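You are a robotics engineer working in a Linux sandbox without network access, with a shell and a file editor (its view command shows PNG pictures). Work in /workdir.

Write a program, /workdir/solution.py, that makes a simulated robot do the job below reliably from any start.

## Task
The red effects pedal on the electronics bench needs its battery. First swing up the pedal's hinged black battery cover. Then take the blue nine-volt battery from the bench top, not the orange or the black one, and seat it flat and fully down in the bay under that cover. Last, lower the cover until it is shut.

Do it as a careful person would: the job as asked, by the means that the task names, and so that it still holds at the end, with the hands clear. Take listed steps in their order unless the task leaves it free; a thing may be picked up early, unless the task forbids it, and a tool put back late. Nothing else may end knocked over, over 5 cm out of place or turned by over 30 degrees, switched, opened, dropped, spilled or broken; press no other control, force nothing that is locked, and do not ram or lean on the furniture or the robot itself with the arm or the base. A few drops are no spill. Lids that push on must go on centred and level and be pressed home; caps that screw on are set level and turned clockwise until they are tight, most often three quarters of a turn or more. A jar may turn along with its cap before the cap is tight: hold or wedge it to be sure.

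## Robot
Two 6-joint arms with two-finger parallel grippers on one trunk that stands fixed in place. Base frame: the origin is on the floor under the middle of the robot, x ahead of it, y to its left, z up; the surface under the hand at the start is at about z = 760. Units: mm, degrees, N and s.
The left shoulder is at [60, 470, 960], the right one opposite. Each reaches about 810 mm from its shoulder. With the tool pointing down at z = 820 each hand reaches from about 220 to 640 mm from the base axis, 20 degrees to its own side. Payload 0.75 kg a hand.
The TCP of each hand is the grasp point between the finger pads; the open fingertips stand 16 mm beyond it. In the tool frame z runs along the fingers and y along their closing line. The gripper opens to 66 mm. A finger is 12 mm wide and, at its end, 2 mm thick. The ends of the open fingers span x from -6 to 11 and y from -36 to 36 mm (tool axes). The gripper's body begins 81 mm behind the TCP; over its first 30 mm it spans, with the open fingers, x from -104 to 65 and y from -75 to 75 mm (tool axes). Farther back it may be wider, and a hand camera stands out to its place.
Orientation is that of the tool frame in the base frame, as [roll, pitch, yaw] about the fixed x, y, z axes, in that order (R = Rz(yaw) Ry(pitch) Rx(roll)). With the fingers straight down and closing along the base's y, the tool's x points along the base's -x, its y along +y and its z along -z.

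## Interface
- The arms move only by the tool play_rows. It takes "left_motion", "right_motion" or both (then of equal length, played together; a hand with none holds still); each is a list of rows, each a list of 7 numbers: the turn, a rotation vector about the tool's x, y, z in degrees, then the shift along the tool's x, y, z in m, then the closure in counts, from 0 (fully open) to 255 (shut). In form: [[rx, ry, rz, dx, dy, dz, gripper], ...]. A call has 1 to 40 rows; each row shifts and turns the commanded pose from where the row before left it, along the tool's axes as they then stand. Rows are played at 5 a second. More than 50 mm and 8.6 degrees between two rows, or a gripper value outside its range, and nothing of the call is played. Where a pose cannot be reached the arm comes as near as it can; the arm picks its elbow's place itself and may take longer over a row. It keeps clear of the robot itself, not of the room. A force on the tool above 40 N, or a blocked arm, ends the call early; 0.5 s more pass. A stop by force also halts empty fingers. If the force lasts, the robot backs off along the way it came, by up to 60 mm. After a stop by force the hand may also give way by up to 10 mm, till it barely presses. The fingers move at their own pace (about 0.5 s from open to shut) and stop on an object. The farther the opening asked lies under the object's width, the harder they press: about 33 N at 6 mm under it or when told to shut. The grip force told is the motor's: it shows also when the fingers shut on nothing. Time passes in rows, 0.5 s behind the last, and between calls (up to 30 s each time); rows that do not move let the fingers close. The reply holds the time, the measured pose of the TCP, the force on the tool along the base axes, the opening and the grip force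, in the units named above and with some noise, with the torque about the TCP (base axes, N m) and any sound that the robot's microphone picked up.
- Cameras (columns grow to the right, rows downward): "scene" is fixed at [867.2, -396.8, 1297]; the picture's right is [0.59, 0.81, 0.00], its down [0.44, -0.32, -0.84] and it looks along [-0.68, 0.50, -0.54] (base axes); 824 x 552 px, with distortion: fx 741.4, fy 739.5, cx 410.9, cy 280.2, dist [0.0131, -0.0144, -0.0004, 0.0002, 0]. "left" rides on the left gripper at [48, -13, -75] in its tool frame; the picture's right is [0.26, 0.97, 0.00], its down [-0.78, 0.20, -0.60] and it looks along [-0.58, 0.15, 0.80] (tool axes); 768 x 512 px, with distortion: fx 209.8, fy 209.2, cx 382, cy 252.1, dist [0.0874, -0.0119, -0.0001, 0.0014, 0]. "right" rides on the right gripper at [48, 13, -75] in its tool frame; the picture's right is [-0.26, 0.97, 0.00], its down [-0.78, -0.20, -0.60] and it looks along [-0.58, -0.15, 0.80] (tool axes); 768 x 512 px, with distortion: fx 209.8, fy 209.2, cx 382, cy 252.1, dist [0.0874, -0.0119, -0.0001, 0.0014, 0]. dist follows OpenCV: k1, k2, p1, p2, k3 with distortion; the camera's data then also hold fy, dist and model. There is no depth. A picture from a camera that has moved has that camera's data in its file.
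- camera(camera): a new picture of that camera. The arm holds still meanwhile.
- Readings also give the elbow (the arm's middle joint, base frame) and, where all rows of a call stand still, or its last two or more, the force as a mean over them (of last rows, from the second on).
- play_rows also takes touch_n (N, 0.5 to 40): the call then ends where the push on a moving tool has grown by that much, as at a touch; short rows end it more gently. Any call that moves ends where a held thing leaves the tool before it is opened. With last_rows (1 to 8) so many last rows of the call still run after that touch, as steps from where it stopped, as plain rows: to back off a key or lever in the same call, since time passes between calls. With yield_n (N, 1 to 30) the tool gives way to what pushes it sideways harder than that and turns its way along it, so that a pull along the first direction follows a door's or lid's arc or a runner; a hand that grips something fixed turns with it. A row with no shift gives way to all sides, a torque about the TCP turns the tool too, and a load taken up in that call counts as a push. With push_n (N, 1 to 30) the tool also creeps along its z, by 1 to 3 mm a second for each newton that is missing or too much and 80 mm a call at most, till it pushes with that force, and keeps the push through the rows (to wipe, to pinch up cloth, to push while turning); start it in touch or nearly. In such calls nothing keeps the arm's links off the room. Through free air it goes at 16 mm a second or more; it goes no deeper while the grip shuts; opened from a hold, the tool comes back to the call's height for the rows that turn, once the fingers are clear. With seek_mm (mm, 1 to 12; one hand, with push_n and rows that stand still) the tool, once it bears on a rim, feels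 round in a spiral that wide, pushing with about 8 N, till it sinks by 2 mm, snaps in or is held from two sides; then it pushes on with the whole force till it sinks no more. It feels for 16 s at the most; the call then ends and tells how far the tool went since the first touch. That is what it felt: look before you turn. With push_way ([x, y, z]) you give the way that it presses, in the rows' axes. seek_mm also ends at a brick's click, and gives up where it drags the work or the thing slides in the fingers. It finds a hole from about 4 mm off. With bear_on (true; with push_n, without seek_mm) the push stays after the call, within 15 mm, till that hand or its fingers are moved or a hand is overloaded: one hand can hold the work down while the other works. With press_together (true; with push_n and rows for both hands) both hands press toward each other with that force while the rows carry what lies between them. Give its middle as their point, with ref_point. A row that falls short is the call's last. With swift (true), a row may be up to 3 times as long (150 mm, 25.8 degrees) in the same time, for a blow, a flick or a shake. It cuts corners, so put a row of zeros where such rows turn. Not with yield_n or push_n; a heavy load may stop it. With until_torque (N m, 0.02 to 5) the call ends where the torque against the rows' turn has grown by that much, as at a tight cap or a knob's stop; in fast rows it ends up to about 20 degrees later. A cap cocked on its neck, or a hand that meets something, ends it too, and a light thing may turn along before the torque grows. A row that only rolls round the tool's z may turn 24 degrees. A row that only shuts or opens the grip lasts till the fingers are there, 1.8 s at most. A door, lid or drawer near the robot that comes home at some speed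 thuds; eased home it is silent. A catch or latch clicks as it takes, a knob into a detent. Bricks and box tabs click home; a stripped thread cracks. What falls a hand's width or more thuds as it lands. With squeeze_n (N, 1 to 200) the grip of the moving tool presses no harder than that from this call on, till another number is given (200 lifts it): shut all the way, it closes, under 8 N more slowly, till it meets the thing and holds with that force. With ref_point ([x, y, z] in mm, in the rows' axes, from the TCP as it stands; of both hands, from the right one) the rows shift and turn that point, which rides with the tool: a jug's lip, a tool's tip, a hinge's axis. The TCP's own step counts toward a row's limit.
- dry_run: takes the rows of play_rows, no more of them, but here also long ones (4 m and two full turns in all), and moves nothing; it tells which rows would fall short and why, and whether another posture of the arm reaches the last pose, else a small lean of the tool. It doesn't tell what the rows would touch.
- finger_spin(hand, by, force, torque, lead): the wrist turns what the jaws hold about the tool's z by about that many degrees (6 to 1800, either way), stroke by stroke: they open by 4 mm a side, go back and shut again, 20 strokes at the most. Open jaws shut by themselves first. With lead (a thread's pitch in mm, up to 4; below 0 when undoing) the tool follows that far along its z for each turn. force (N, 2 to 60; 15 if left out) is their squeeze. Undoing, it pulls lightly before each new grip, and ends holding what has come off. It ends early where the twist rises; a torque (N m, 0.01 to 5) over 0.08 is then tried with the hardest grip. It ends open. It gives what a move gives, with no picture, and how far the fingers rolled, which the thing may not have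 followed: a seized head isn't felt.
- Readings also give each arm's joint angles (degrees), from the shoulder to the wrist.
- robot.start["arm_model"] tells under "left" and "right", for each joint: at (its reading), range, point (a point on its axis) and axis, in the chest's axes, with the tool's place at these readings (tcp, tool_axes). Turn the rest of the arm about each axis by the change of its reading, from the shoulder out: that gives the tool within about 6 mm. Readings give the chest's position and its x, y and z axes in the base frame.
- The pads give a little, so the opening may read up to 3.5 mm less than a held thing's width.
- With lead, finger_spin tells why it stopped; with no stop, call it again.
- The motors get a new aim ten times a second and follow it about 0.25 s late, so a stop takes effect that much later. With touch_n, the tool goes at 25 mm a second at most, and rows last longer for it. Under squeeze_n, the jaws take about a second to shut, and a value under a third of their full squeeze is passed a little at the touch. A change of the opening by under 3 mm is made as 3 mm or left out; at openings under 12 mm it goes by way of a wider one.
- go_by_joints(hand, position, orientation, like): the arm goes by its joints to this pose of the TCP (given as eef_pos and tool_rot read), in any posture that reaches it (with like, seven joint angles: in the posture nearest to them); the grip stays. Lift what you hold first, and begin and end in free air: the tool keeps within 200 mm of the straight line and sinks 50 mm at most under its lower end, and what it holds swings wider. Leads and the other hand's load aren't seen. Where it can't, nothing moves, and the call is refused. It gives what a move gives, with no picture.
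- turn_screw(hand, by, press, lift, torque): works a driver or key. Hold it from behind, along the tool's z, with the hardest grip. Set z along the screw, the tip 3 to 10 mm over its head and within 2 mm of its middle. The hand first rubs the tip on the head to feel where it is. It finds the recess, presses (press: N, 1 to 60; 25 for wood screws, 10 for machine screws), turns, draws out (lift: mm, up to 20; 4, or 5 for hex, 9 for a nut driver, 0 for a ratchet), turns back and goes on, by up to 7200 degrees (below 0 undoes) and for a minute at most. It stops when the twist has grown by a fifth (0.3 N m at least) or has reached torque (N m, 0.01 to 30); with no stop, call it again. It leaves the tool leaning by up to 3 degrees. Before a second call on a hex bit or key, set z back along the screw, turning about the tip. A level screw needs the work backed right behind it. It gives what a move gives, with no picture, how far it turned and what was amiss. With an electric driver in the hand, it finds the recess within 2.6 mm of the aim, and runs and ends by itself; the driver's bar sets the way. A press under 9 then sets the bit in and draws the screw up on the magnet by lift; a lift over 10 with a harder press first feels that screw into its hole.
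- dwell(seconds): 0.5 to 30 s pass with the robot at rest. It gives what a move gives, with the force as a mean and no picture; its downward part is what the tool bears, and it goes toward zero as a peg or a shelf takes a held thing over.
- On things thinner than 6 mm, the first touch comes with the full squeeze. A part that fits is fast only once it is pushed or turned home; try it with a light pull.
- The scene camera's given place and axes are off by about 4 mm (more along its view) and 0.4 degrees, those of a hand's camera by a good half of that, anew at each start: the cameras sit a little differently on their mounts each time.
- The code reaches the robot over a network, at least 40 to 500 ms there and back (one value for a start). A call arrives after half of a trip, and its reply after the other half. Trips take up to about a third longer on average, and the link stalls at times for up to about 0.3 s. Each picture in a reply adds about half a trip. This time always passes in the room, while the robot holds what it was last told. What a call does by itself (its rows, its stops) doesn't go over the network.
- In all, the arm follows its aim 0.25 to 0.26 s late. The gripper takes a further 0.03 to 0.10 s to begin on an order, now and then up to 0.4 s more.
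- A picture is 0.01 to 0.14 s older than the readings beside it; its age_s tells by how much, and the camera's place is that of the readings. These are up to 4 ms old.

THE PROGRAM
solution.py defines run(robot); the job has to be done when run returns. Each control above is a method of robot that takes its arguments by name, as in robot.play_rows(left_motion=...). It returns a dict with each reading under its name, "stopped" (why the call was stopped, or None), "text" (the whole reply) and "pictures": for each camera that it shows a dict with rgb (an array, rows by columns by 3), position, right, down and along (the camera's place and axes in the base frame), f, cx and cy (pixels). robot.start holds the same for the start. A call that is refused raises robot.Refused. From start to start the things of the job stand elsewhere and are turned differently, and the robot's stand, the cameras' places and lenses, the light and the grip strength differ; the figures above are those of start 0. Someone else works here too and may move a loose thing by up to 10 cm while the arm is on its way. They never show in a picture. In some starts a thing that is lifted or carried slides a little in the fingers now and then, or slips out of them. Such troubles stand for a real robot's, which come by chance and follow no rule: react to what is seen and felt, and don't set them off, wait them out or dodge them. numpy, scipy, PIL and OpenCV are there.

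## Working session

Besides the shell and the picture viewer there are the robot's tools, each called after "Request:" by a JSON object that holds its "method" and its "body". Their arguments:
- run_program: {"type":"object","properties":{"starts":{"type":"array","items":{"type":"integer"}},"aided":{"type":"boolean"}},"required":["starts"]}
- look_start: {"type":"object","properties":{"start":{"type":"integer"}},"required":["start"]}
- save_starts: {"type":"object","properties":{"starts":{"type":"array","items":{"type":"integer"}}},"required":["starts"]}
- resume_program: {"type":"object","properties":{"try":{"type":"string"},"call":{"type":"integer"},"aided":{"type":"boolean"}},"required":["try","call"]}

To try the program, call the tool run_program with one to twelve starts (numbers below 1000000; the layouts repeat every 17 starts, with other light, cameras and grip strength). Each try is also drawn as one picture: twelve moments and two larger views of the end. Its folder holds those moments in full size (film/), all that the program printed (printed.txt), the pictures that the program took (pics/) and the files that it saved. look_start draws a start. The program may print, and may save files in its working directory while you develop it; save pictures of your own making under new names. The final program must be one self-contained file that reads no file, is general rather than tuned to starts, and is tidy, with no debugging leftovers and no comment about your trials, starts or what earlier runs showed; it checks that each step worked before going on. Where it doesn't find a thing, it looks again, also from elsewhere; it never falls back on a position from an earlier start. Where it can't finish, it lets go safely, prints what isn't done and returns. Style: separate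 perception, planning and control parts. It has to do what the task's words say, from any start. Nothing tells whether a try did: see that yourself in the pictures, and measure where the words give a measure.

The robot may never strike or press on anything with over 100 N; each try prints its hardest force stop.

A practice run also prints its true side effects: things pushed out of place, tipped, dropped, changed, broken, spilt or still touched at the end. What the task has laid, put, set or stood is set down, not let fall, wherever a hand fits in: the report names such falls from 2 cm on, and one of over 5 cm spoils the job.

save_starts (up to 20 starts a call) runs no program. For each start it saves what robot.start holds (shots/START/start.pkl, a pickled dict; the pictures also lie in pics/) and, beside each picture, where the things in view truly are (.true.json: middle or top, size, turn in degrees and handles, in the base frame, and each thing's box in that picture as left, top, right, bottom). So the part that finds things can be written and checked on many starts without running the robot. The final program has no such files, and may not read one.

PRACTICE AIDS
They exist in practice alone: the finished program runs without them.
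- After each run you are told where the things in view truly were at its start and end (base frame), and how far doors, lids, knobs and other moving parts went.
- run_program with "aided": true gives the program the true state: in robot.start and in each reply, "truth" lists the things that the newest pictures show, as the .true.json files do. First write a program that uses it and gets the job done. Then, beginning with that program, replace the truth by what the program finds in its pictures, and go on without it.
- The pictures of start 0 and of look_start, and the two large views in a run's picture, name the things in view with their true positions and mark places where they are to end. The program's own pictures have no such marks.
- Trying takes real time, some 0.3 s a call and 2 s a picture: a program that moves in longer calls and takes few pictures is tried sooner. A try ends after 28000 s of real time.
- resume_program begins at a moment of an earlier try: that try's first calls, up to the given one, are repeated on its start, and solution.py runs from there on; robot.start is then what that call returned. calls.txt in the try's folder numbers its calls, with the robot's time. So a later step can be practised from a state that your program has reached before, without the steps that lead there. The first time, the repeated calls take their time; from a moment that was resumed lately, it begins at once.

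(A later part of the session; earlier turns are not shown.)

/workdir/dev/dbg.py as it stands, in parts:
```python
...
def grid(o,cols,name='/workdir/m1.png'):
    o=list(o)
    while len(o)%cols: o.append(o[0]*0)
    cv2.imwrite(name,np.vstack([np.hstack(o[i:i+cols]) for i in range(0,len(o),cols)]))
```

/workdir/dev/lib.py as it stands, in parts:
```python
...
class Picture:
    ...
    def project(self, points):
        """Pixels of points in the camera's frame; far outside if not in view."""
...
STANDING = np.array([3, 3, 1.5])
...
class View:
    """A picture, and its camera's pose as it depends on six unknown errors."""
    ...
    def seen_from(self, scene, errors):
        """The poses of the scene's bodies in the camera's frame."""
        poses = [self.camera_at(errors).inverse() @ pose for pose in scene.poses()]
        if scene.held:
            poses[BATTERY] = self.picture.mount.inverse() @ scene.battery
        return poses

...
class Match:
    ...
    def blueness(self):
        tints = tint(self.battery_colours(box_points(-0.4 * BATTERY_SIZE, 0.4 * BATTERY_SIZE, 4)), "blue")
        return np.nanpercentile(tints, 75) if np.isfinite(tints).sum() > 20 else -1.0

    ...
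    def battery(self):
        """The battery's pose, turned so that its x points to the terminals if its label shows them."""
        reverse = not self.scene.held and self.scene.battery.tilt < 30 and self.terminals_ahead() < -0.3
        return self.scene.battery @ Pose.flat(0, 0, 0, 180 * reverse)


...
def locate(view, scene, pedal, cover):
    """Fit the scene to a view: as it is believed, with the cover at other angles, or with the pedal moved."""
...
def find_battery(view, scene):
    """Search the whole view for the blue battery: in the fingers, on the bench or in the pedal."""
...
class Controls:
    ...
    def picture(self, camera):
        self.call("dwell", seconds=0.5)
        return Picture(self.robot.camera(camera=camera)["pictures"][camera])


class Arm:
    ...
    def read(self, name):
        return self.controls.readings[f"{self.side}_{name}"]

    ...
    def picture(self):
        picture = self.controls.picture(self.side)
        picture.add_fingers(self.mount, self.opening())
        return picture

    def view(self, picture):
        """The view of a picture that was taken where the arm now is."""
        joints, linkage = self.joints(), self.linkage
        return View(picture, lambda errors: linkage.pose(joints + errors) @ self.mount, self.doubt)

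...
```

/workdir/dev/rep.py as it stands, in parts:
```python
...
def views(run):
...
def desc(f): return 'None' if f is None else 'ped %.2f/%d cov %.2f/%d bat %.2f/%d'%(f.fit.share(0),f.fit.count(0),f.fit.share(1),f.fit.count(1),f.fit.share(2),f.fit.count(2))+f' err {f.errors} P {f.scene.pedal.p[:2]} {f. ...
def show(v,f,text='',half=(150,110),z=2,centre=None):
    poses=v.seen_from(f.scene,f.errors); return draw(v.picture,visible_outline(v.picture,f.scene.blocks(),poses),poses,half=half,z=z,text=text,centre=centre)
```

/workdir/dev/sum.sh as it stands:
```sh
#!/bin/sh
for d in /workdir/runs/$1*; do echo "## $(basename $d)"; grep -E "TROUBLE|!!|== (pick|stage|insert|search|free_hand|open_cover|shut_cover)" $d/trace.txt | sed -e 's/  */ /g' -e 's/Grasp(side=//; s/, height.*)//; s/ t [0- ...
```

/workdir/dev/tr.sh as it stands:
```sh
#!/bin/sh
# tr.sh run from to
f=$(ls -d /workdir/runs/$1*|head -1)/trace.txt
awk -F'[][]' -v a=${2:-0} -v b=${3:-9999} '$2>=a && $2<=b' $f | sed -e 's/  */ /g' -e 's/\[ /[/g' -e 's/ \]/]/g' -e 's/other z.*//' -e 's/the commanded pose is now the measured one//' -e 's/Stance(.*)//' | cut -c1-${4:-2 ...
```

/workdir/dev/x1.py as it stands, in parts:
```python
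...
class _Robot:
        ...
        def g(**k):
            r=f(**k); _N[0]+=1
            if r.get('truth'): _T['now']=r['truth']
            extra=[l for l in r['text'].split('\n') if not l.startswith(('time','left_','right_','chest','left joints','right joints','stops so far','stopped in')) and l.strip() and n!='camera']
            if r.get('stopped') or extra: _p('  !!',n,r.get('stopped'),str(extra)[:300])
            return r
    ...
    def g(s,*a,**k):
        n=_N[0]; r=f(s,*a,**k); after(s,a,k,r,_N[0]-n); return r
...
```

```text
truly, at the start (base frame, mm): overdrive battery cover middle [521.0, -50.0, 802.0], turned to -0.0 degrees (shut 0.0, open 100.0); nine-volt battery middle [381.0, 110.0, 768.0], turned -124.0 degrees; overdrive battery bay top [527.0, -50.0, 778.0], turned -90.0 degrees; battery tester load button middle [514.0, 160.0, 792.0], slid to -0.0 (shut 0.0, open 3.0); pick punch lever middle [555.0, -320.0, 903.0], turned to -0.0 degrees (shut 0.0, open 50.0); battery tester middle [550.0, 160.0, 779.0], turned -90.0 degrees; second red patch lead plug middle [510.0, 293.0, 766.0], turned -179.0 degrees; celluloid strip middle [570.0, -185.0, 762.0], turned -84.0 degrees; celluloid strip middle [570.0, -185.0, 761.0], turned -90.0 degrees; overdrive footswitch middle [584.0, -50.0, 810.0], slid to -0.0 (shut 0.0, open 3.0); overdrive level knob middle [616.0, -72.0, 813.0], turned to 135.0 degrees (shut 0.0, open 270.0); nine-volt battery middle [585.0, 60.0, 768.0], turned -82.0 degrees; overdrive pedal middle [570.0, -50.0, 782.0], turned -90.0 degrees; second blue patch lead plug middle [580.0, 283.0, 766.0], turned -179.0 degrees; overdrive drive knob middle [616.0, -28.0, 813.0], turned to 67.5 degrees (shut 0.0, open 270.0);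 vacuum tube middle [706.0, 140.0, 821.0], turned -90.0 degrees
truly, at the end (base frame, mm): overdrive battery cover middle [521.0, -51.0, 802.0], turned to -0.0 degrees (shut 0.0, open 100.0); nine-volt battery middle [526.0, -50.0, 786.0], turned -88.0 degrees; overdrive battery bay top [527.0, -51.0, 778.0], turned -89.0 degrees; pick punch lever middle [555.0, -320.0, 903.0], turned to -0.0 degrees (shut 0.0, open 50.0); second red patch lead plug middle [510.0, 293.0, 766.0], turned -179.0 degrees; battery tester load button middle [514.0, 160.0, 792.0], slid to -0.0 (shut 0.0, open 3.0); metronome pendulum middle [544.0, -502.0, 884.0], turned to 0.0 degrees (shut -30.0, open 30.0); metronome tempo weight middle [541.0, -501.0, 873.0], slid to -0.0 (shut 0.0, open 80.0); battery tester middle [550.0, 160.0, 779.0], turned -90.0 degrees; metronome catch middle [529.0, -461.0, 780.0], turned to -0.0 degrees (shut 0.0, open 48.0); celluloid strip middle [570.0, -185.0, 762.0], turned -84.0 degrees; celluloid strip middle [570.0, -185.0, 761.0], turned -90.0 degrees; second blue patch lead plug middle [580.0, 283.0, 766.0], turned -179.0 degrees; red patch lead middle [530.0, 460.0, 764.0]; overdrive footswitch middle [584.0, -51.0, 810.0], slid to -0.0 (shut 0.0, open 3.0); metronome middle [583.0, -509.0, 865.0], turned -100.0 degrees
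truly, parts that move: overdrive battery cover turns from 0 (shut) to 100 (open) degrees: -0 at the start, -0 to 96.1 on the way, -0 at the end; battery tester load button slides from 0 (shut) to 3 (open) mm: -0 at the start, -0 to -0 on the way, -0 at the end; pick punch lever turns from 0 (shut) to 50 (open) degrees: -0 at the start, -0 to -0 on the way, -0 at the end; overdrive footswitch slides from 0 (shut) to 3 (open) mm: -0 at the start, -0 to -0 on the way, -0 at the end; overdrive level knob turns from 0 (shut) to 270 (open) degrees: 135 at the start, 135 to 135 on the way, 135 at the end; overdrive drive knob turns from 0 (shut) to 270 (open) degrees: 67.5 at the start, 67.5 to 67.5 on the way, 67.5 at the end; metronome pendulum turns from -30 (shut) to 30 (open) degrees: 0 at the start, 0 to 0 on the way, 0 at the end; metronome tempo weight slides from 0 (shut) to 80 (open) mm: -0 at the start, -0 to -0 on the way, -0 at the end

start 119: the program ran to its end; ended at 271 s after 107 calls; force stops 0; side effects: none; picture: runs/028_start119/film.png
truly, at the start (base frame, mm): overdrive battery cover middle [521.0, -50.0, 802.0], turned to -0.0 degrees (shut 0.0, open 100.0); nine-volt battery middle [526.0, 37.0, 768.0], turned -115.0 degrees; overdrive battery bay top [527.0, -50.0, 778.0], turned -90.0 degrees; battery tester load button middle [514.0, 160.0, 792.0], slid to -0.0 (shut 0.0, open 3.0); battery tester middle [550.0, 160.0, 779.0], turned -90.0 degrees; second red patch lead plug middle [510.0, 293.0, 766.0], turned -179.0 degrees; nine-volt battery middle [585.0, 60.0, 768.0], turned -82.0 degrees; pick punch lever middle [555.0, -320.0, 903.0], turned to -0.0 degrees (shut 0.0, open 50.0); overdrive footswitch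 middle [584.0, -50.0, 810.0], slid to -0.0 (shut 0.0, open 3.0); second blue patch lead plug middle [580.0, 283.0, 766.0], turned -179.0 degrees; overdrive drive knob middle [616.0, -28.0, 813.0], turned to 67.5 degrees (shut 0.0, open 270.0); overdrive pedal middle [570.0, -50.0, 782.0], turned -90.0 degrees; overdrive level knob middle [616.0, -72.0, 813.0], turned to 135.0 degrees (shut 0.0, open 270.0); vacuum tube middle [706.0, 140.0, 821.0], turned -90.0 degrees; celluloid strip middle [570.0, -185.0, 762.0], turned -84.0 degrees; vacuum tube middle [706.0, 90.0, 821.0], turned -90.0 degrees
truly, at the end (base frame, mm): overdrive battery cover middle [521.0, -51.0, 802.0], turned to -0.0 degrees (shut 0.0, open 100.0); nine-volt battery middle [527.0, -51.0, 786.0], turned -89.0 degrees; overdrive battery bay top [527.0, -51.0, 778.0], turned -89.0 degrees; pick punch lever middle [555.0, -320.0, 903.0], turned to -0.0 degrees (shut 0.0, open 50.0); second red patch lead plug middle [510.0, 293.0, 766.0], turned -179.0 degrees; battery tester load button middle [514.0, 160.0, 792.0], slid to -0.0 (shut 0.0, open 3.0); metronome pendulum middle [544.0, -502.0, 884.0], turned to 0.0 degrees (shut -30.0, open 30.0); battery tester middle [550.0, 160.0, 779.0], turned -90.0 degrees; celluloid strip middle [570.0, -185.0, 762.0], turned -84.0 degrees; celluloid strip middle [570.0, -185.0, 761.0], turned -90.0 degrees; second blue patch lead plug middle [580.0, 283.0, 766.0], turned -179.0 degrees; red patch lead middle [530.0, 460.0, 764.0]; overdrive footswitch middle [584.0, -50.0, 810.0], slid to -0.0 (shut 0.0, open 3.0); metronome middle [584.0, -509.0, 865.0], turned -100.0 degrees; overdrive level knob middle [617.0, -72.0, 813.0], turned to 135.0 degrees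 (shut 0.0, open 270.0); overdrive pedal middle [570.0, -51.0, 782.0], turned -89.0 degrees
truly, parts that move: overdrive battery cover turns from 0 (shut) to 100 (open) degrees: -0 at the start, -0 to 95.6 on the way, -0 at the end; battery tester load button slides from 0 (shut) to 3 (open) mm: -0 at the start, -0 to -0 on the way, -0 at the end; pick punch lever turns from 0 (shut) to 50 (open) degrees: -0 at the start, -0 to -0 on the way, -0 at the end; overdrive footswitch slides from 0 (shut) to 3 (open) mm: -0 at the start, -0 to -0 on the way, -0 at the end; overdrive drive knob turns from 0 (shut) to 270 (open) degrees: 67.5 at the start, 67.5 to 67.5 on the way, 67.5 at the end; overdrive level knob turns from 0 (shut) to 270 (open) degrees: 135 at the start, 135 to 135 on the way, 135 at the end; metronome pendulum turns from -30 (shut) to 30 (open) degrees: 0 at the start, 0 to 0 on the way, 0 at the end

start 120: the program ran to its end; ended at 189 s after 83 calls; force stops 1, the hardest at 40 N; side effects: none; picture: runs/028_start120/film.png
truly, at the start (base frame, mm): overdrive battery cover middle [521.0, -100.0, 802.0], turned to -0.0 degrees (shut 0.0, open 100.0); nine-volt battery middle [458.0, -113.0, 768.0], turned -72.0 degrees; overdrive battery bay top [527.0, -100.0, 778.0], turned -90.0 degrees; pick punch lever middle [555.0, -370.0, 903.0], turned to -0.0 degrees (shut 0.0, open 50.0); battery tester load button middle [514.0, 110.0, 792.0], slid to -0.0 (shut 0.0, open 3.0); battery tester middle [550.0, 110.0, 779.0], turned -90.0 degrees; celluloid strip middle [570.0, -235.0, 762.0], turned -84.0 degrees; second red patch lead plug middle [510.0, 243.0, 766.0], turned -179.0 degrees; celluloid strip middle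 [570.0, -235.0, 761.0], turned -90.0 degrees; metronome pendulum middle [544.0, -552.0, 884.0], turned to 0.0 degrees (shut -30.0, open 30.0); nine-volt battery middle [585.0, 10.0, 768.0], turned -82.0 degrees; metronome tempo weight middle [541.0, -551.0, 873.0], slid to -0.0 (shut 0.0, open 80.0); overdrive footswitch middle [584.0, -100.0, 810.0], slid to -0.0 (shut 0.0, open 3.0); overdrive level knob middle [616.0, -122.0, 813.0], turned to 135.0 degrees (shut 0.0, open 270.0); second blue patch lead plug middle [580.0, 233.0, 766.0], turned -179.0 degrees; overdrive pedal middle [570.0, -100.0, 782.0], turned -90.0 degrees
truly, at the end (base frame, mm): overdrive battery cover middle [519.0, -100.0, 802.0], turned to -0.0 degrees (shut 0.0, open 100.0); nine-volt battery middle [525.0, -100.0, 786.0], turned -89.0 degrees; overdrive battery bay top [525.0, -100.0, 778.0], turned -90.0 degrees; pick punch lever middle [555.0, -370.0, 903.0], turned to -0.0 degrees (shut 0.0, open 50.0); second red patch lead plug middle [510.0, 243.0, 766.0], turned -179.0 degrees; battery tester load button middle [514.0, 110.0, 792.0], slid to -0.0 (shut 0.0, open 3.0); red patch lead middle [530.0, 410.0, 764.0]; celluloid strip middle [570.0, -235.0, 762.0], turned -84.0 degrees; celluloid strip middle [570.0, -235.0, 761.0], turned -90.0 degrees; second blue patch lead plug middle [580.0, 233.0, 766.0], turned -179.0 degrees; battery tester middle [550.0, 110.0, 779.0], turned -90.0 degrees; overdrive footswitch middle [582.0, -100.0, 810.0], slid to -0.0 (shut 0.0, open 3.0); metronome pendulum middle [544.0, -552.0, 884.0], turned to 0.0 degrees (shut -30.0, open 30.0); overdrive level knob middle [614.0, -122.0, 813.0], turned to 135.0 degrees (shut 0.0, open 270.0);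 metronome tempo weight middle [541.0, -551.0, 873.0], slid to -0.0 (shut 0.0, open 80.0); overdrive pedal middle [568.0, -100.0, 782.0], turned -90.0 degrees
truly, parts that move: overdrive battery cover turns from 0 (shut) to 100 (open) degrees: -0 at the start, -0 to 92.7 on the way, -0 at the end; pick punch lever turns from 0 (shut) to 50 (open) degrees: -0 at the start, -0 to -0 on the way, -0 at the end; battery tester load button slides from 0 (shut) to 3 (open) mm: -0 at the start, -0 to -0 on the way, -0 at the end; metronome pendulum turns from -30 (shut) to 30 (open) degrees: 0 at the start, 0 to 0 on the way, 0 at the end; metronome tempo weight slides from 0 (shut) to 80 (open) mm: -0 at the start, -0 to -0 on the way, -0 at the end; overdrive footswitch slides from 0 (shut) to 3 (open) mm: -0 at the start, -0 to -0 on the way, -0 at the end; overdrive level knob turns from 0 (shut) to 270 (open) degrees: 135 at the start, 135 to 135 on the way, 135 at the end; overdrive drive knob turns from 0 (shut) to 270 (open) degrees: 67.5 at the start, 67.5 to 67.5 on the way, 67.5 at the end

start 121: the program ran to its end; ended at 456 s after 207 calls; force stops 0; side effects: none; picture: runs/028_start121/film.png
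truly, at the start (base frame, mm): overdrive battery cover middle [521.0, -50.0, 802.0], turned to -0.0 degrees (shut 0.0, open 100.0); nine-volt battery middle [431.0, 139.0, 768.0], turned 1.0 degrees; overdrive battery bay top [527.0, -50.0, 778.0], turned -90.0 degrees; pick punch lever middle [555.0, -320.0, 903.0], turned to -0.0 degrees (shut 0.0, open 50.0); battery tester load button middle [514.0, 160.0, 792.0], slid to -0.0 (shut 0.0, open 3.0); celluloid strip middle [570.0, -185.0, 762.0], turned -84.0 degrees; celluloid strip middle [570.0, -185.0, 761.0], turned -90.0 degrees; battery tester middle [550.0, 160.0, 779.0], turned -90.0 degrees; overdrive footswitch middle [584.0, -50.0, 810.0], slid to -0.0 (shut 0.0, open 3.0); overdrive level knob middle [616.0, -72.0, 813.0], turned to 135.0 degrees (shut 0.0, open 270.0); second red patch lead plug middle [510.0, 293.0, 766.0], turned -179.0 degrees; overdrive pedal middle [570.0, -50.0, 782.0], turned -90.0 degrees; metronome pendulum middle [544.0, -502.0, 884.0], turned to 0.0 degrees (shut -30.0, open 30.0); overdrive drive knob middle [616.0, -28.0, 813.0], turned to 67.5 degrees (shut 0.0, open 270.0); nine-volt battery middle [585.0, 60.0, 768.0], turned -82.0 degrees; second blue patch lead plug middle [580.0, 283.0, 766.0], turned -179.0 degrees
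truly, at the end (base frame, mm): overdrive battery cover middle [522.0, -53.0, 802.0], turned to -0.0 degrees (shut 0.0, open 100.0); overdrive battery bay top [528.0, -53.0, 778.0], turned -89.0 degrees; pick punch lever middle [555.0, -320.0, 903.0], turned to -0.0 degrees (shut 0.0, open 50.0); second red patch lead plug middle [510.0, 293.0, 766.0], turned -179.0 degrees; battery tester load button middle [514.0, 160.0, 792.0], slid to -0.0 (shut 0.0, open 3.0); metronome pendulum middle [544.0, -502.0, 884.0], turned to 0.0 degrees (shut -30.0, open 30.0); battery tester middle [550.0, 160.0, 779.0], turned -90.0 degrees; celluloid strip middle [570.0, -185.0, 762.0], turned -84.0 degrees; celluloid strip middle [570.0, -185.0, 761.0], turned -90.0 degrees; metronome catch middle [529.0, -461.0, 780.0], turned to -0.0 degrees (shut 0.0, open 48.0); second blue patch lead plug middle [580.0, 283.0, 766.0], turned -179.0 degrees; red patch lead middle [530.0, 460.0, 764.0]; overdrive footswitch middle [584.0, -52.0, 810.0], slid to -0.0 (shut 0.0, open 3.0); metronome middle [583.0, -509.0, 865.0], turned -100.0 degrees; overdrive level knob middle [617.0, -73.0, 813.0], turned to 135.0 degrees (shut 0.0, open 270.0); overdrive pedal middle [570.0, -52.0, 782.0], turned -89.0 degrees
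truly, parts that move: overdrive battery cover turns from 0 (shut) to 100 (open) degrees: -0 at the start, -0 to 97.3 on the way, -0 at the end; pick punch lever turns from 0 (shut) to 50 (open) degrees: -0 at the start, -0 to -0 on the way, -0 at the end; battery tester load button slides from 0 (shut) to 3 (open) mm: -0 at the start, -0 to -0 on the way, -0 at the end; overdrive footswitch slides from 0 (shut) to 3 (open) mm: -0 at the start, -0 to -0 on the way, -0 at the end; overdrive level knob turns from 0 (shut) to 270 (open) degrees: 135 at the start, 135 to 135 on the way, 135 at the end; metronome pendulum turns from -30 (shut) to 30 (open) degrees: 0 at the start, 0 to 0 on the way, 0 at the end; overdrive drive knob turns from 0 (shut) to 270 (open) degrees: 67.5 at the start, 67.5 to 67.5 on the way, 67.5 at the end; metronome catch turns from 0 (shut) to 48 (open) degrees: -0 at the start, -0 to -0 on the way, -0 at the end

start 122: the program ran to its end; ended at 330 s after 123 calls; force stops 0; side effects: none; picture: runs/028_start122/film.png
truly, at the start (base frame, mm): overdrive battery cover middle [521.0, 0.0, 802.0], turned to -0.0 degrees (shut 0.0, open 100.0); nine-volt battery middle [440.0, 220.0, 768.0], turned 146.0 degrees; overdrive battery bay top [527.0, 0.0, 778.0], turned -90.0 degrees; pick punch lever middle [555.0, -270.0, 903.0], turned to -0.0 degrees (shut 0.0, open 50.0); overdrive footswitch middle [584.0, 0.0, 810.0], slid to -0.0 (shut 0.0, open 3.0); celluloid strip middle [570.0, -135.0, 762.0], turned -84.0 degrees; celluloid strip middle [570.0, -135.0, 761.0], turned -90.0 degrees; overdrive pedal middle [570.0, 0.0, 782.0], turned -90.0 degrees; overdrive level knob middle [616.0, -22.0, 813.0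], turned to 135.0 degrees (shut 0.0, open 270.0); overdrive drive knob middle [616.0, 22.0, 813.0], turned to 67.5 degrees (shut 0.0, open 270.0); battery tester load button middle [514.0, 210.0, 792.0], slid to -0.0 (shut 0.0, open 3.0); battery tester middle [550.0, 210.0, 779.0], turned -90.0 degrees; nine-volt battery middle [585.0, 110.0, 768.0], turned -82.0 degrees; second red patch lead plug middle [510.0, 343.0, 766.0], turned -179.0 degrees; wired jack plug middle [710.0, -145.0, 796.0], turned -90.0 degrees; metronome pendulum middle [544.0, -452.0, 884.0], turned to 0.0 degrees (shut -30.0, open 30.0)
truly, at the end (base frame, mm): overdrive battery cover middle [522.0, 2.0, 802.0], turned to -0.0 degrees (shut 0.0, open 100.0); overdrive battery bay top [528.0, 2.0, 778.0], turned -92.0 degrees; pick punch lever middle [555.0, -270.0, 903.0], turned to -0.0 degrees (shut 0.0, open 50.0); battery tester load button middle [514.0, 210.0, 792.0], slid to -0.0 (shut 0.0, open 3.0); second red patch lead plug middle [510.0, 343.0, 766.0], turned -179.0 degrees; metronome pendulum middle [544.0, -452.0, 884.0], turned to 0.0 degrees (shut -30.0, open 30.0); metronome tempo weight middle [541.0, -451.0, 873.0], slid to -0.0 (shut 0.0, open 80.0); battery tester middle [550.0, 210.0, 779.0], turned -90.0 degrees; metronome catch middle [529.0, -411.0, 780.0], turned to -0.0 degrees (shut 0.0, open 48.0); second blue patch lead plug middle [580.0, 333.0, 766.0], turned -179.0 degrees; metronome middle [584.0, -459.0, 865.0], turned -100.0 degrees; celluloid strip middle [570.0, -135.0, 762.0], turned -84.0 degrees; celluloid strip middle [570.0, -135.0, 761.0], turned -90.0 degrees; nine-volt battery middle [585.0, 110.0, 768.0], turned -82.0 degrees; red patch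 lead middle [530.0, 510.0, 764.0]; overdrive footswitch middle [585.0, 0.0, 810.0], slid to -0.0 (shut 0.0, open 3.0)
truly, parts that move: overdrive battery cover turns from 0 (shut) to 100 (open) degrees: -0 at the start, -0 to 94.3 on the way, -0 at the end; pick punch lever turns from 0 (shut) to 50 (open) degrees: -0 at the start, -0 to -0 on the way, -0 at the end; overdrive footswitch slides from 0 (shut) to 3 (open) mm: -0 at the start, -0 to -0 on the way, -0 at the end; overdrive level knob turns from 0 (shut) to 270 (open) degrees: 135 at the start, 135 to 135 on the way, 135 at the end; overdrive drive knob turns from 0 (shut) to 270 (open) degrees: 67.5 at the start, 67.5 to 67.5 on the way, 67.5 at the end; battery tester load button slides from 0 (shut) to 3 (open) mm: -0 at the start, -0 to -0 on the way, -0 at the end; metronome pendulum turns from -30 (shut) to 30 (open) degrees: 0 at the start, 0 to 0 on the way, 0 at the end; metronome catch turns from 0 (shut) to 48 (open) degrees: -0 at the start, -0 to -0 on the way, -0 at the end

start 123: the program ran to its end; ended at 258 s after 104 calls; force stops 0; side effects: none; picture: runs/028_start123/film.png
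truly, at the start (base frame, mm): overdrive battery cover middle [521.0, -100.0, 802.0], turned to -0.0 degrees (shut 0.0, open 100.0); nine-volt battery middle [448.0, -92.0, 768.0], turned 179.0 degrees; overdrive battery bay top [527.0, -100.0, 778.0], turned -90.0 degrees; battery tester load button middle [514.0, 110.0, 792.0], slid to -0.0 (shut 0.0, open 3.0); pick punch lever middle [555.0, -370.0, 903.0], turned to -0.0 degrees (shut 0.0, open 50.0); battery tester middle [550.0, 110.0, 779.0], turned -90.0 degrees; second red patch lead plug middle [510.0, 243.0, 766.0], turned -179.0 degrees; nine-volt battery middle [585.0, 10.0, 768.0], turned -82.0 degrees; overdrive footswitch middle [584.0, -100.0, 810.0], slid to -0.0 (shut 0.0, open 3.0); celluloid strip middle [570.0, -235.0, 762.0], turned -84.0 degrees; celluloid strip middle [570.0, -235.0, 761.0], turned -90.0 degrees; second blue patch lead plug middle [580.0, 233.0, 766.0], turned -179.0 degrees; overdrive level knob middle [616.0, -122.0, 813.0], turned to 135.0 degrees (shut 0.0, open 270.0); overdrive drive knob middle [616.0, -78.0, 813.0], turned to 67.5 degrees (shut 0.0, open 270.0); overdrive pedal middle [570.0, -100.0, 782.0], turned -90.0 degrees; vacuum tube middle [706.0, 90.0, 821.0], turned -90.0 degrees
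truly, at the end (base frame, mm): overdrive battery cover middle [522.0, -92.0, 802.0], turned to -0.0 degrees (shut 0.0, open 100.0); nine-volt battery middle [527.0, -93.0, 786.0], turned -93.0 degrees; overdrive battery bay top [528.0, -92.0, 778.0], turned -94.0 degrees; pick punch lever middle [555.0, -370.0, 903.0], turned to -0.0 degrees (shut 0.0, open 50.0); second red patch lead plug middle [510.0, 243.0, 766.0], turned -179.0 degrees; battery tester load button middle [514.0, 110.0, 792.0], slid to -0.0 (shut 0.0, open 3.0); red patch lead middle [530.0, 410.0, 764.0]; second blue patch lead plug middle [580.0, 233.0, 766.0], turned -179.0 degrees; celluloid strip middle [570.0, -235.0, 762.0], turned -84.0 degrees; celluloid strip middle [570.0, -235.0, 761.0], turned -90.0 degrees; battery tester middle [550.0, 110.0, 779.0], turned -90.0 degrees; overdrive footswitch middle [584.0, -96.0, 810.0], slid to -0.0 (shut 0.0, open 3.0); overdrive level knob middle [615.0, -120.0, 813.0], turned to 135.0 degrees (shut 0.0, open 270.0); metronome pendulum middle [544.0, -552.0, 884.0], turned to 0.0 degrees (shut -30.0, open 30.0); blue patch lead middle [600.0, 400.0, 764.0]; metronome tempo weight middle [541.0, -551.0, 873.0], slid to -0.0 (shut 0.0, open 80.0)
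truly, parts that move: overdrive battery cover turns from 0 (shut) to 100 (open) degrees: -0 at the start, -0 to 93.8 on the way, -0 at the end; battery tester load button slides from 0 (shut) to 3 (open) mm: -0 at the start, -0 to -0 on the way, -0 at the end; pick punch lever turns from 0 (shut) to 50 (open) degrees: -0 at the start, -0 to -0 on the way, -0 at the end; overdrive footswitch slides from 0 (shut) to 3 (open) mm: -0 at the start, -0 to -0 on the way, -0 at the end; overdrive level knob turns from 0 (shut) to 270 (open) degrees: 135 at the start, 135 to 135 on the way, 135 at the end; overdrive drive knob turns from 0 (shut) to 270 (open) degrees: 67.5 at the start, 67.5 to 67.5 on the way, 67.5 at the end; metronome pendulum turns from -30 (shut) to 30 (open) degrees: 0 at the start, 0 to 0 on the way, 0 at the end; metronome tempo weight slides from 0 (shut) to 80 (open) mm: -0 at the start, -0 to -0 on the way, -0 at the end
```

```bash
cd /workdir/dev; ./sum.sh 028 | cut -c1-900; ./tr.sh 028_start116 28 60 250
```

```text
## 028_start104
[0] open_cover [16] !!  stopped in row 4 (left hand): the arm was blocked  [17] !!  stopped in row 8 (left hand): the arm was blocked  [35] pick 'left', q1, t35 [45] stage (([381.4, -15.8, 768.5]), -87) [54] pick 'right', q1, t25 [58] TROUBLE a place is out of reach [58] free_hand [63] pick 'left', q1, t15 [67] TROUBLE the battery is not to be seen [67] free_hand [72] search find_battery battery [75] pick 'right', q1, t40 [87] insert -0.0 [104] shut_cover [114] !!  click'] 
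  pry pulses 3; press -17.
## 028_start113
[0] open_cover [16] !!  stopped in row 4 (right hand): the arm was blocked  [17] !!  stopped in row 5 (right hand): the arm was blocked  [37] pick 'left', q1, t15 [52] stage (([388.5, -32.5, 768.5]), -123) [61] pick 'right', q1, t25 [65] TROUBLE the battery is not to be seen [65] free_hand [70] search find_battery battery [73] pick 'right', q1, t25 [88] insert -0.0 [110] shut_cover [122] !!  click'] 
  pry pulses 5; press -24.
## 028_start114
[0] open_cover [18] !!  stopped in row 4 (left hand): the arm was blocked  [28] TROUBLE the left arm cannot reach far enough [28] free_hand [33] open_cover [56] pick 'left', q0, t25 [69] stage (([379.6, -54.7, 768.5]), -88) [79] pick 'right', q1, t25 [94] insert -0.0 [112] shut_cover [124] !!  click'] 
  pry pulses 4; press -24.
## 028_start115
[0] open_cover [36] pick 'right', q1, t25 [49] TROUBLE the battery has moved [49] free_hand [51] pick 'left', q0, t25 [68] stage (([430.8, -25.6, 768.5]), -85) [77] pick 'right', q1, t25 [90] insert -0.0 [110] shut_cover [120] !!  click'] 
  pry pulses 3; press -17.
## 028_start116
[0] open_cover [16] !!  stopped in row 4 (right hand): the force on the tool passed its limit at 40 N  [36] TROUBLE there is no way to take the battery [36] free_hand [41] TROUBLE there is no way to take the battery [41] free_hand [46] TROUBLE there is no way to take the battery [46] free_hand [51] TROUBLE there is no way to take the battery [51] free_hand [56] TROUBLE there is no way to take the battery [56] free_hand [61] TROUBLE there is no way to take the battery [61] free_hand [66] TROUBLE there is no way to take the battery [66] free_hand [71] TROUBLE there is no way to take the battery [71] free_hand [76] TROUBLE there is no way to take the battery [76] free_hand [81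] TROUBLE there is no way to take the battery [81] free_hand [86] TROUBLE there is no way to take the battery [86] free_hand [91] TROUBLE there is no way to take the battery [91] free_hand 
  pry pulses 4; press 
## 028_start117
[0] open_cover [35] pick 'right', q1, t25 [54] insert -0.0 [73] shut_cover [84] !!  click'] 
  pry pulses 3; press -17.
## 028_start118
[0] open_cover [16] !!  stopped in row 4 (left hand): the arm was blocked  [34] pick 'left', q0, t5 [46] stage (([390.7, 1.6, 768.5]), -89) [55] pick 'right', q1, t30 [72] insert -0.0 [73] !!  stopped in row 13 (right hand): the held thing left the tool [73] TROUBLE the right arm was stopped on its way [73] free_hand [79] search find_battery battery [82] pick 'right', q1, t45 [85] TROUBLE the battery is not to be seen [85] free_hand [90] search find_battery battery [93] pick 'right', q1, t25 [101] TROUBLE the battery has moved [101] free_hand [103] pick 'right', q1, t25 [115] insert -0.0 [135] shut_cover [146] !!  click'] 
  pry pulses 3; press -24.
## 028_start119
[0] open_cover [35] pick 'left', q1, t25 [45] stage (([433.9, -3.1, 768.5]), -90) [54] pick 'right', q1, t25 [68] insert -0.0 [90] shut_cover [99] !!  click'] 
  pry pulses 3; press -11.
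## 028_start120
[0] open_cover [16] !!  stopped in row 5 (right hand): the arm was blocked  [17] !!  stopped in row 5 (right hand): the arm was blocked  [36] pick 'right', q1, t25 [45] insert -0.0 [62] shut_cover [75] !!  stopped in row 4 (right hand): the force on the tool passed its limit at 40 N  
  pry pulses 4; press -41.
## 028_start121
[0] open_cover [17] !!  stopped in row 4 (left hand): the arm was blocked  [36] pick 'left', q1, t25 [48] stage (([383.2, -8.5, 768.5]), -89) [58] pick 'right', q1, t25 [62] TROUBLE a place is out of reach [62] free_hand [67] pick 'left', q1, t15 [71] TROUBLE the battery is not to be seen [71] free_hand [76] search find_battery battery [79] pick 'right', q1, t40 [93] TROUBLE the battery has moved [93] free_hand [95] pick 'right', q1, t40 [106] insert -0.0 [110] !!  stopped in row 8 (right hand): the held thing left the tool [110] TROUBLE the right arm was stopped on its way [110] free_hand [116] pick 'right', q1, t55 [119] TROUBLE the battery is not to be seen [119] free_hand [124] pick 'right', q1, t55 [127] TROUBLE the battery is not to be seen [127] free_hand [132] pick 'right', q1, t25 [141] stage (([ 385.3, -109.7, 773.6]), -119) [150] pick 'right', q1, t25 [160] insert -0.0 [187] s
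  pry pulses 3; press -24.
## 028_start122
[0] open_cover [16] !!  stopped in row 4 (right hand): the arm was blocked  [17] !!  stopped in row 5 (right hand): the arm was blocked  [36] pick 'left', q1, t35 [43] TROUBLE the battery has moved [43] free_hand [45] pick 'left', q3, t25 [57] stage (([433.5, 59.1, 768.5]), -60) [67] pick 'left', q1, t35 [79] insert 0.0 [105] shut_cover [116] !!  click'] 
  pry pulses 4; press -24.
## 028_start123
[0] open_cover [17] !!  stopped in row 4 (right hand): the arm was blocked  [18] !!  stopped in row 5 (right hand): the arm was blocked  [19] !!  stopped in row 6 (right hand): the arm was blocked  [38] pick 'right', q2, t5 [49] stage (([440.8, -89.2, 768.5]), -124) [58] pick 'right', q1, t25 [68] insert -0.0 [84] shut_cover [96] !!  click'] 
  pry pulses 5; press -24.
[28] go r 9 at [590.9 -129.2 113.4] miss [1.2 1.6 0.9 0.1 0.1 0.1] touch
[30] LOOK r ped 0.72/78 cov 0.84/52 bat 0.39/15 err [-0. -0. -0. 0.1 -0.3 0.1] P [577.1 -97.] -0.9 cover 94.1 B [19.4 417.1 13.] -101 90 || P [570.0, -99.0] -1.0 0 cover 94.5 B [13.1 109.2 8.] -81 0
[31] go r 1 at [587.7 -129.2 113.2] miss [1.2 0.6 1.4 -0. -0.3 -0.2] touch
[32] go r 6 at [571. -169.7 137.9] miss [1.5 0.1 0.3 0.2 0.2 -0.3] touch
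[34] go r 46 at [442. -97.7 124.7] miss [0.1 2.8 0.3 0.4 -0.1 0.1] 
[36] LOOK r ped 1.00/260 cov 0.87/97 bat 0.30/19 err [-0.1 0.1 0.1 0.1 0.2 -0.] P [576. -96.7] -1.1 cover 95.0 B [18.8 416.9 13.] -101 90 || P [570.0, -99.0] -1.0 0 cover 95.0 B [13.1 109.2 8.] -81 0
[36] == move_battery t 95.4
[36] TROUBLE there is no way to take the battery
[36] == free_hand t 95.4
[38] go r 5 at [414.7 -106.2 163.8] miss [0.4 1.1 -1.9 0.1 0.4 -0.1] touch
[39] go r 2 at [441.2 -97.5 125.8] miss [-0.2 3.5 -0.8 0.5 0.2 0.3] 
[41] LOOK r ped 0.98/258 cov 0.86/96 bat 0.39/25 err [0. -0. -0. 0.1 0.2 -0.1] P [575.9 -97.7] -1.1 cover 95.3 B [19.1 418. 13.] -101 90 || P [570.0, -99.0] -1.0 0 cover 95.0 B [13.1 109.2 8.] -81 0
[41] == move_battery t 110.8
[41] TROUBLE there is no way to take the battery
[41] == free_hand t 110.8
[43] go r 5 at [416. -101.9 163.5] miss [0.1 -0.5 -1.6 0.1 0.4 -0.2] touch
[44] go r 2 at [441.5 -96.8 124.1] miss [-0.5 1.6 0.9 0.2 0.2 0.2] 
[46] LOOK r ped 0.99/260 cov 0.88/98 bat 0.38/24 err [-0. -0. -0. 0.1 0.2 -0.] P [575.6 -98.2] -1.1 cover 95.5 B [19. 418.4 13.] -101 90 || P [570.0, -99.0] -1.0 0 cover 95.0 B [13.1 109.2 8.] -81 0
[46] == move_battery t 125.8
[46] TROUBLE there is no way to take the battery
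[46] == free_hand t 125.8
[48] go r 5 at [414.9 -100.6 160.3] miss [1.4 -1.4 -0.3 -0.1 0.1 -0.3] touch
[49] go r 2 at [439.4 -95.4 125.2] miss [1.3 -0. -0.2 0. 0.2 -0.1] 
[51] LOOK r ped 0.99/261 cov 0.87/97 bat 0.39/25 err [0. -0. -0. 0.1 0.1 -0.] P [575.5 -98.7] -1.3 cover 95.4 B [18.3 419. 13.] -101 90 || P [570.0, -99.0] -1.0 0 cover 95.0 B [13.1 109.2 8.] -81 0
[51] == move_battery t 142.1
[51] TROUBLE there is no way to take the battery
[51] == free_hand t 142.1
[53] go r 5 at [413.3 -98.9 161.] miss [0.4 -1.8 -0.6 -0.3 -0.1 -0.2] touch
[54] go r 2 at [441.8 -97.3 124.7] miss [-1.2 1.6 0.3 -0. -0.1 -0.3] 
[56] LOOK r ped 0.99/261 cov 0.87/97 bat 0.39/25 err [0. -0. -0. 0.1 0.1 -0.] P [575.5 -98.8] -1.3 cover 95.4 B [18. 419.1 13.] -101 90 || P [570.0, -99.0] -1.0 0 cover 95.0 B [13.1 109.2 8.] -81 0
[56] == move_battery t 158.0
[56] TROUBLE there is no way to take the battery
[56] == free_hand t 158.0
[58] go r 5 at [415.6 -101.6 163.5] miss [0.7 -1.6 -2.4 -0.2 -0. -0.2] touch
[59] go r 2 at [439.9 -95.8 126.5] miss [0.6 0.1 -1.5 -0.1 -0.2 -0.1] 
```

```bash
cd /workdir/dev; ./tr.sh 028_start116 0 8 250; echo; ./tr.sh 028_start104 50 76 250; echo; ./tr.sh 028_start114 19 45 230; echo; ./tr.sh 028_start120 62 90 230
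```

```text
[0] == open_cover t 0.0
[1] go l 9 at [300. 271.4 244.3] miss [-0. -1.4 -4.3 0.8 0.7 0.1] 
[2] go r 14 at [440.2 -97.1 125.4] miss [-0.9 -0.3 -0.4 0. 0.2 -0.] 
[4] LOOK r ped 0.99/137 cov 1.00/92 bat 0.85/23 err [0. 0. 0. -0.1 0.1 -0.1] P [575.4 -99.5] -0.6 cover 0.2 B [23.3 419.5 13.] -102 90 || P [570.0, -100.0] 0.0 0 cover -0.0 B [15. 110. 8.] -82 0
[6] go r 57 at [508.4 -153.9 79.5] miss [0.3 -1.4 -1.4 -0.1 0.1 0.] 
[8] LOOK r ped 0.86/113 cov 0.97/62 bat 0.41/26 err [-0.2 0.3 0.3 0. -0.2 -0.1] P [574.3 -95.3] -0.3 cover 0.5 B [26.7 415.2 13.] -102 90 || P [570.0, -100.0] 0.0 0 cover -0.0 B [15. 110. 8.] -82 0

[50] push l [-0. -0. -3.] at [378.3 -12.9 20.8] F [6.3, -17.4, 1.7] lead [0.1 0.1 0.2 0.7 -0.1 -0.1] q2 53.0 open 43.9
[50] == let_go 0 14 t 143.0
[52] grip l 58 57.8
[53] go l 5 at [376.6 -11.4 49.4] miss [0.8 -1.3 0.9 -0.2 -0.2 -0.] touch
[54] grip l 66 66.0
[54] == move_battery t 149.1
[54] == pick Grasp(side='right', quarter=1, tilt=25, height=6.5) t 149.1
[55] go l 18 at [297.8 271. 244.3] miss [2.2 -1. -4.3 1. 0.3 -0.2] 
[56] go r 13 at [432.2 -64.1 119.6] miss [0.4 1.2 5.4 0.6 -0.4 0.2] 
[58] LOOK r ped 0.95/250 cov 0.89/96 bat 0.83/20 err [0. -0. 0. -0.1 0.1 -0.1] P [567.7 -57.2] 3.6 cover 95.5 B [39.7 375.3 8.5] -102 0 || P [571.0, -54.0] 3.0 0 cover 95.3 B [19.9 113.1 8.] -85 0
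[58] TROUBLE a place is out of reach
[58] == free_hand t 158.7
[60] go r 5 at [404.7 -69.8 157.6] miss [1.5 0. 2.1 0.5 0.1 -0.3] touch
[61] go r 2 at [431.5 -66.5 121.2] miss [1.5 0.8 3.8 0.2 -0.3 0.2] 
[63] LOOK r ped 0.97/253 cov 0.89/99 bat 0.45/21 err [0. 0. 0. 0.1 -0.1 0.] P [567.6 -56.8] 3.5 cover 95.5 B [39.3 374.8 8.5] -102 0 || P [571.0, -54.0] 3.0 0 cover 95.3 B [19.9 113.1 8.] -85 0
[63] == move_battery t 172.8
[63] == pick Grasp(side='left', quarter=1, tilt=15, height=3.5) t 172.8
[64] go r 12 at [299.8 -271.4 241.7] miss [0.2 1.4 -1.7 -0.5 0.8 -0.5] 
[65] go l 12 at [582.8 317.5 87.] miss [3.1 2. 1.9 0.4 -0.6 0.1] 
[67] LOOK l ped 0.00/0 cov 0.00/0 bat 0.19/12 err [-0. 0. 0.1 -0. 0.1 -0.] P [567.6 -56.8] 3.5 cover 95.5 B [39.3 374.8 8.5] -102 0
[67] TROUBLE the battery is not to be seen
[67] == free_hand t 191.3
[69] go l 5 at [571.1 316.9 126.5] miss [1.4 1.6 4.1 0.2 -0.7 -0.1] touch
[70] go l 19 at [429.9 -26.2 124.5] miss [0.5 1.1 0.5 0.1 0.4 0.] 
[72] LOOK l ped 0.95/337 cov 0.86/96 bat 0.00/0 err [0. -0.1 -0.1 0.2 0.2 -0.1] P [567.8 -56.1] 2.8 cover 95.2 || P [571.0, -54.0] 3.0 0 cover 95.3
[72] == move_battery t 205.0
[72] == search find_battery battery t 205.0
[73] go l 13 at [298.7 269.4 244.7] miss [1.3 0.6 -4.7 0.7 0.4 0.1] 
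[75] == pick Grasp(side='right', quarter=1, tilt=40, height=6.5) t 222.3
[76] go r 19 at [374.8 -9.9 85.6] miss [-1.6 2.5 6. 0.5 0. 0.2] 

[19] push l [-0. -0. -26.] at [509.4 -77.6 52.1] F [3.6, -3.2, 10.3] lead [0. 2.6 1. -0.4 -0.2 1.7] q2 62.5 open 66.0
[22] LOOK l ped 0.68/107 cov 0.55/41 bat 0.00/0 err [-0. -0. -0. 0.2 0.2 0.1] P [561.9 -106.9] -0.8 cover 4.1 B [-149.6 146.6 8.5] 42 0 || P [570.0, -101.0] 0.0 0 cover 3.8 B [-143. 140. 8.] 42 0
[22] == swing_up  30 t 61.0
[23] go l 16 at [516.9 -79.8 77.] miss [0.3 -0.7 3.8 -0.5 0.6 0.4] touch
[25] LOOK l ped 0.57/122 cov 0.87/71 bat 0.00/0 err [-0. 0.1 -0.1 0.4 0.2 -0.1] P [562.3 -108.3] 0.1 cover 25.9 B [-147.8 150.2 8.5] 42 0 || P [570.0, -102.0] 1.0 0 cover 25.7 B [-140.5 143.5 8.] 41 0
[25] == swing_up  78 t 68.3
[26] go l 21 at [561.1 -79.4 112.6] miss [-0.5 -0.2 -1.6 -0.3 0.4 0.4] touch
[28] LOOK l ped 0.62/79 cov 0.79/52 bat 0.00/0 err [0. -0.1 -0.1 -0.1 0.1 -0.1] P [562.8 -108.3] 0.7 cover 76.7 B [-146.6 151.8 8.5] 41 0 || P [570.0, -103.0] 2.0 0 cover 77.8 B [-138. 146.9 8.] 40 0
[28] == swing_up  94.0 t 76.7
[28] TROUBLE the left arm cannot reach far enough
[28] == free_hand t 76.7
[30] go l 5 at [551.3 -41.3 133.8] miss [0.2 0.3 2.1 -0.3 0.2 0.2] touch
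[31] go l 39 at [427.8 -28.8 125.4] miss [-1. -1. -0.4 -0.5 0.7 -0.] 
[33] LOOK l ped 0.98/259 cov 0.98/54 bat 0.21/7 err [0.1 0.2 0.3 0.6 -0. -0.1] P [563.9 -108.] 1.5 cover 78.3 B [-145.5 153.6 8.5] 40 0 || P [570.0, -103.0] 2.0 0 cover 79.1 B [-138. 146.9 8.] 40 0
[33] == open_cover t 91.6
[34] go l 13 at [298.2 268.8 245.8] miss [1.8 1.2 -5.8 1.2 1.2 0.3] 
[35] go r 13 at [429.1 -112.7 122.] miss [-0.2 1.2 3. 0.5 -0.2 -0.2] 
[37] LOOK r ped 1.00/261 cov 0.95/105 bat 0.53/19 err [-0.1 -1.2 1.2 2.8 0.7 1.1] P [564.5 -106.1] 0.6 cover 79.1 B [-148.5 149.5 8.5] 41 0 || P [570.0, -103.0] 2.0 0 cover 79.1 B [-138. 146.9 8.] 40 0
[39] go r 53 at [548.1 -170.9 136.2] miss [0.6 0.6 5. -0.1 -0.7 -0.1] 
[41] LOOK r ped 0.55/106 cov 0.64/39 bat 0.64/32 err [-0.6 -0.2 -0.4 -0.7 -1.7 -0.9] P [562.4 -98.3] 1.6 cover 80.3 B [-144.1 144.1 8.5] 40 0 || P [570.0, -103.0] 2.0 0 cover 79.1 B [-138. 146.9 8.] 40 0
[42] go r 9 at [555.4 -143.1 115.9] miss [-1.1 0.1 3.2 0.5 -0.3 0.4] 
[43] settle r 1 [-0.1 0.4 0.4 -0.5 -0. -0.5]
[45] LOOK r ped 0.62/108 cov 0.66/58 bat 0.94/45 err [0.1 0. 0. -0.1 -0. -0.4] P [563.5 -97.7] 2.5 cover 79.2 B [-142.8 145.9 8.5] 39 0 || P [570.0, -103.0] 2.0 0 cover 79.1 B [-138. 146.9 8.] 40 0

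[62] LOOK r ped 0.86/190 cov 0.95/106 bat 1.00/41 err [0. -0.1 -0.1 -0.1 -0.1 0.] P [574.5 -102.8] 0.2 cover 93.3 B [-42.8 -0.2 26.3] -90 1 || P [571.0, -100.0] 0.0 0 cover 92.7 B [-43. 0. 26.] -89 0
[62] == shut_cover t 130.4
[63] go r 39 at [582.2 -182.8 162.7] miss [-1.5 -1. -1.8 -0.5 0.3 0.2] 
[65] LOOK r ped 0.75/172 cov 0.78/52 bat 0.98/51 err [-0.1 0.1 0.1 -0.3 0.1 0.] P [574.8 -101.7] -0.1 cover 92.7 B [-43.8 0.5 25.9] -89 3 || P [571.0, -100.0] 0.0 0 cover 92.7 B [-43. 0. 26.] -89 0
[66] grip r 0 0.0
[67] go r 9 at [589.7 -133.3 112.1] miss [-0.4 -0.5 -0.7 -0.4 -0.2 0.] 
[68] go r 28 at [504.6 -116.7 76.4] miss [-3. 0.4 -1.9 0. 0.4 -0.] touch
[69] go r 8 at [503. -115.9 66.5] miss [-3. 0.1 -4.8 0. 1. -0.1] touch
[70] push r [-0. -0. -6.] at [504. -116.7 65.8] F [-1.3, 0.3, 1.3] lead [-0.1 0. 0.1 0.2 -0.1 -0.3] q2 39.4 open 0.0
[71] push r [-0. -0. -11.] at [504.5 -117.1 65.6] F [-4.5, -2.4, 4.3] lead [-0.2 0.4 0.2 0.4 -0.1 -0.7] q2 39.4 open 0.0
[72] push r [-0. -0. -17.] at [504.5 -117. 65.6] F [8.9, 4.6, 4.8] lead [-0.2 0.7 0.3 0.3 -0.1 -0.5] q2 39.3 open 0.0
[73] push r [-0. -0. -24.] at [504.3 -117. 65.6] F [2.4, 2.3, 6.6] lead [-0.2 1. 0.4 0.3 -0.3 -0.5] q2 39.2 open 0.0
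[74] push r [-0. -0. -32.] at [504.1 -117.4 64.2] F [-1.8, 1.7, 5.7] lead [-0.2 1.2 0.3 -0.3 -0. 0.1] q2 39.2 open 0.0
[75] !! play_rows stopped in row 4 (right hand): the force on the tool passed its limit at 40 N (the readings are from after the stop);  ['heard: click']
[75] push r [-0. -0. -41.] at [504.5 -117.4 63.7] F [-0.7, 1.4, 0.3] lead [-0. 0. -0. 0. 0. -0.] q2 39.2 open 0.0
[77] go r 3 at [506.5 -118.5 102.3] miss [-1.5 0.8 1. 0.1 0.3 0.5] 
[79] go r 41 at [440.3 -102. 127.3] miss [-0.5 0.4 -2.3 -0.1 0.1 0.1] 
[80] grip r 66 66.0
[82] LOOK r ped 0.98/151 cov 0.99/92 bat 0.00/0 err [0. -0. -0.2 -0.1 -0.3 0.1] P [574.1 -102.5] 0.5 cover 0.4 B [-43.8 0.5 25.9] -89 3 || P [568.0, -100.0] 0.0 0 cover -0.0 B [-43. 0. 26.] -89 0
[83] go r 13 at [299.4 -268.5 246.6] miss [0.6 -1.5 -6.6 -0.9 0.8 -0.] 
```

```bash
cd /workdir/dev; cat > tg.py <<'E'
exec(open('rep.py').read())
ims=[]
for run,n in (('028_start116',4),('028_start104',58),('028_start121',62)):
    V=views(run); v,S,e=V[n](); f=locate(v,S,STANDING,2.)
    v=View(v.picture,lambda er,v=v,f=f:v.camera_at(er+f.errors),v.spread); g=find_battery(v,f.scene)
    print(run,n,desc(g),g and (g.scene.battery.p,g.blueness(),np.linalg.norm(g.view.seen_from(g.scene,g.errors)[2].p)))
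    px=v.picture.project(g.view.seen_from(g.scene,g.errors)[2].p[None])[0]
    ims.append(show(v,g,f'{run} {n}',half=(50,40),z=5,centre=px))
    ims.append(cv2.resize(v.picture.rgb[:,:,::-1].astype(np.uint8),(500,400)))
grid(ims,2)
E
python3 tg.py
```

```text
028_start116 4 ped 0.99/137 cov 1.00/92 bat 0.85/23 err [ 0.1  0.  -0.  -0.1  0.2 -0.2] P [574.7 -98.4] -0.4 cover 0.1 sur 0.2 (array([600.1, 317.5, 773. ]), np.float32(0.111445606), np.float64(507.8517388748812))
028_start104 58 ped 0.96/251 cov 0.89/96 bat 0.83/20 err [ 0.  -0.   0.   0.1  0.1 -0.3] P [567.5 -57.2] 3.7 cover 95.5 sur 0.3 (array([582.9, 319.6, 768.5]), np.float32(0.13718115), np.float64(483.3552068687323))
028_start121 62 ped 0.23/59 cov 0.21/22 bat 0.92/22 err [ 0.1  0.8  0.1  3.5 -1.1  1.8] P [568.2 -55.4] 2.5 cover 96.6 sur 1.8 (array([580.8, 293. , 768.5]), np.float32(0.15954116), np.float64(447.29947546975484))
```

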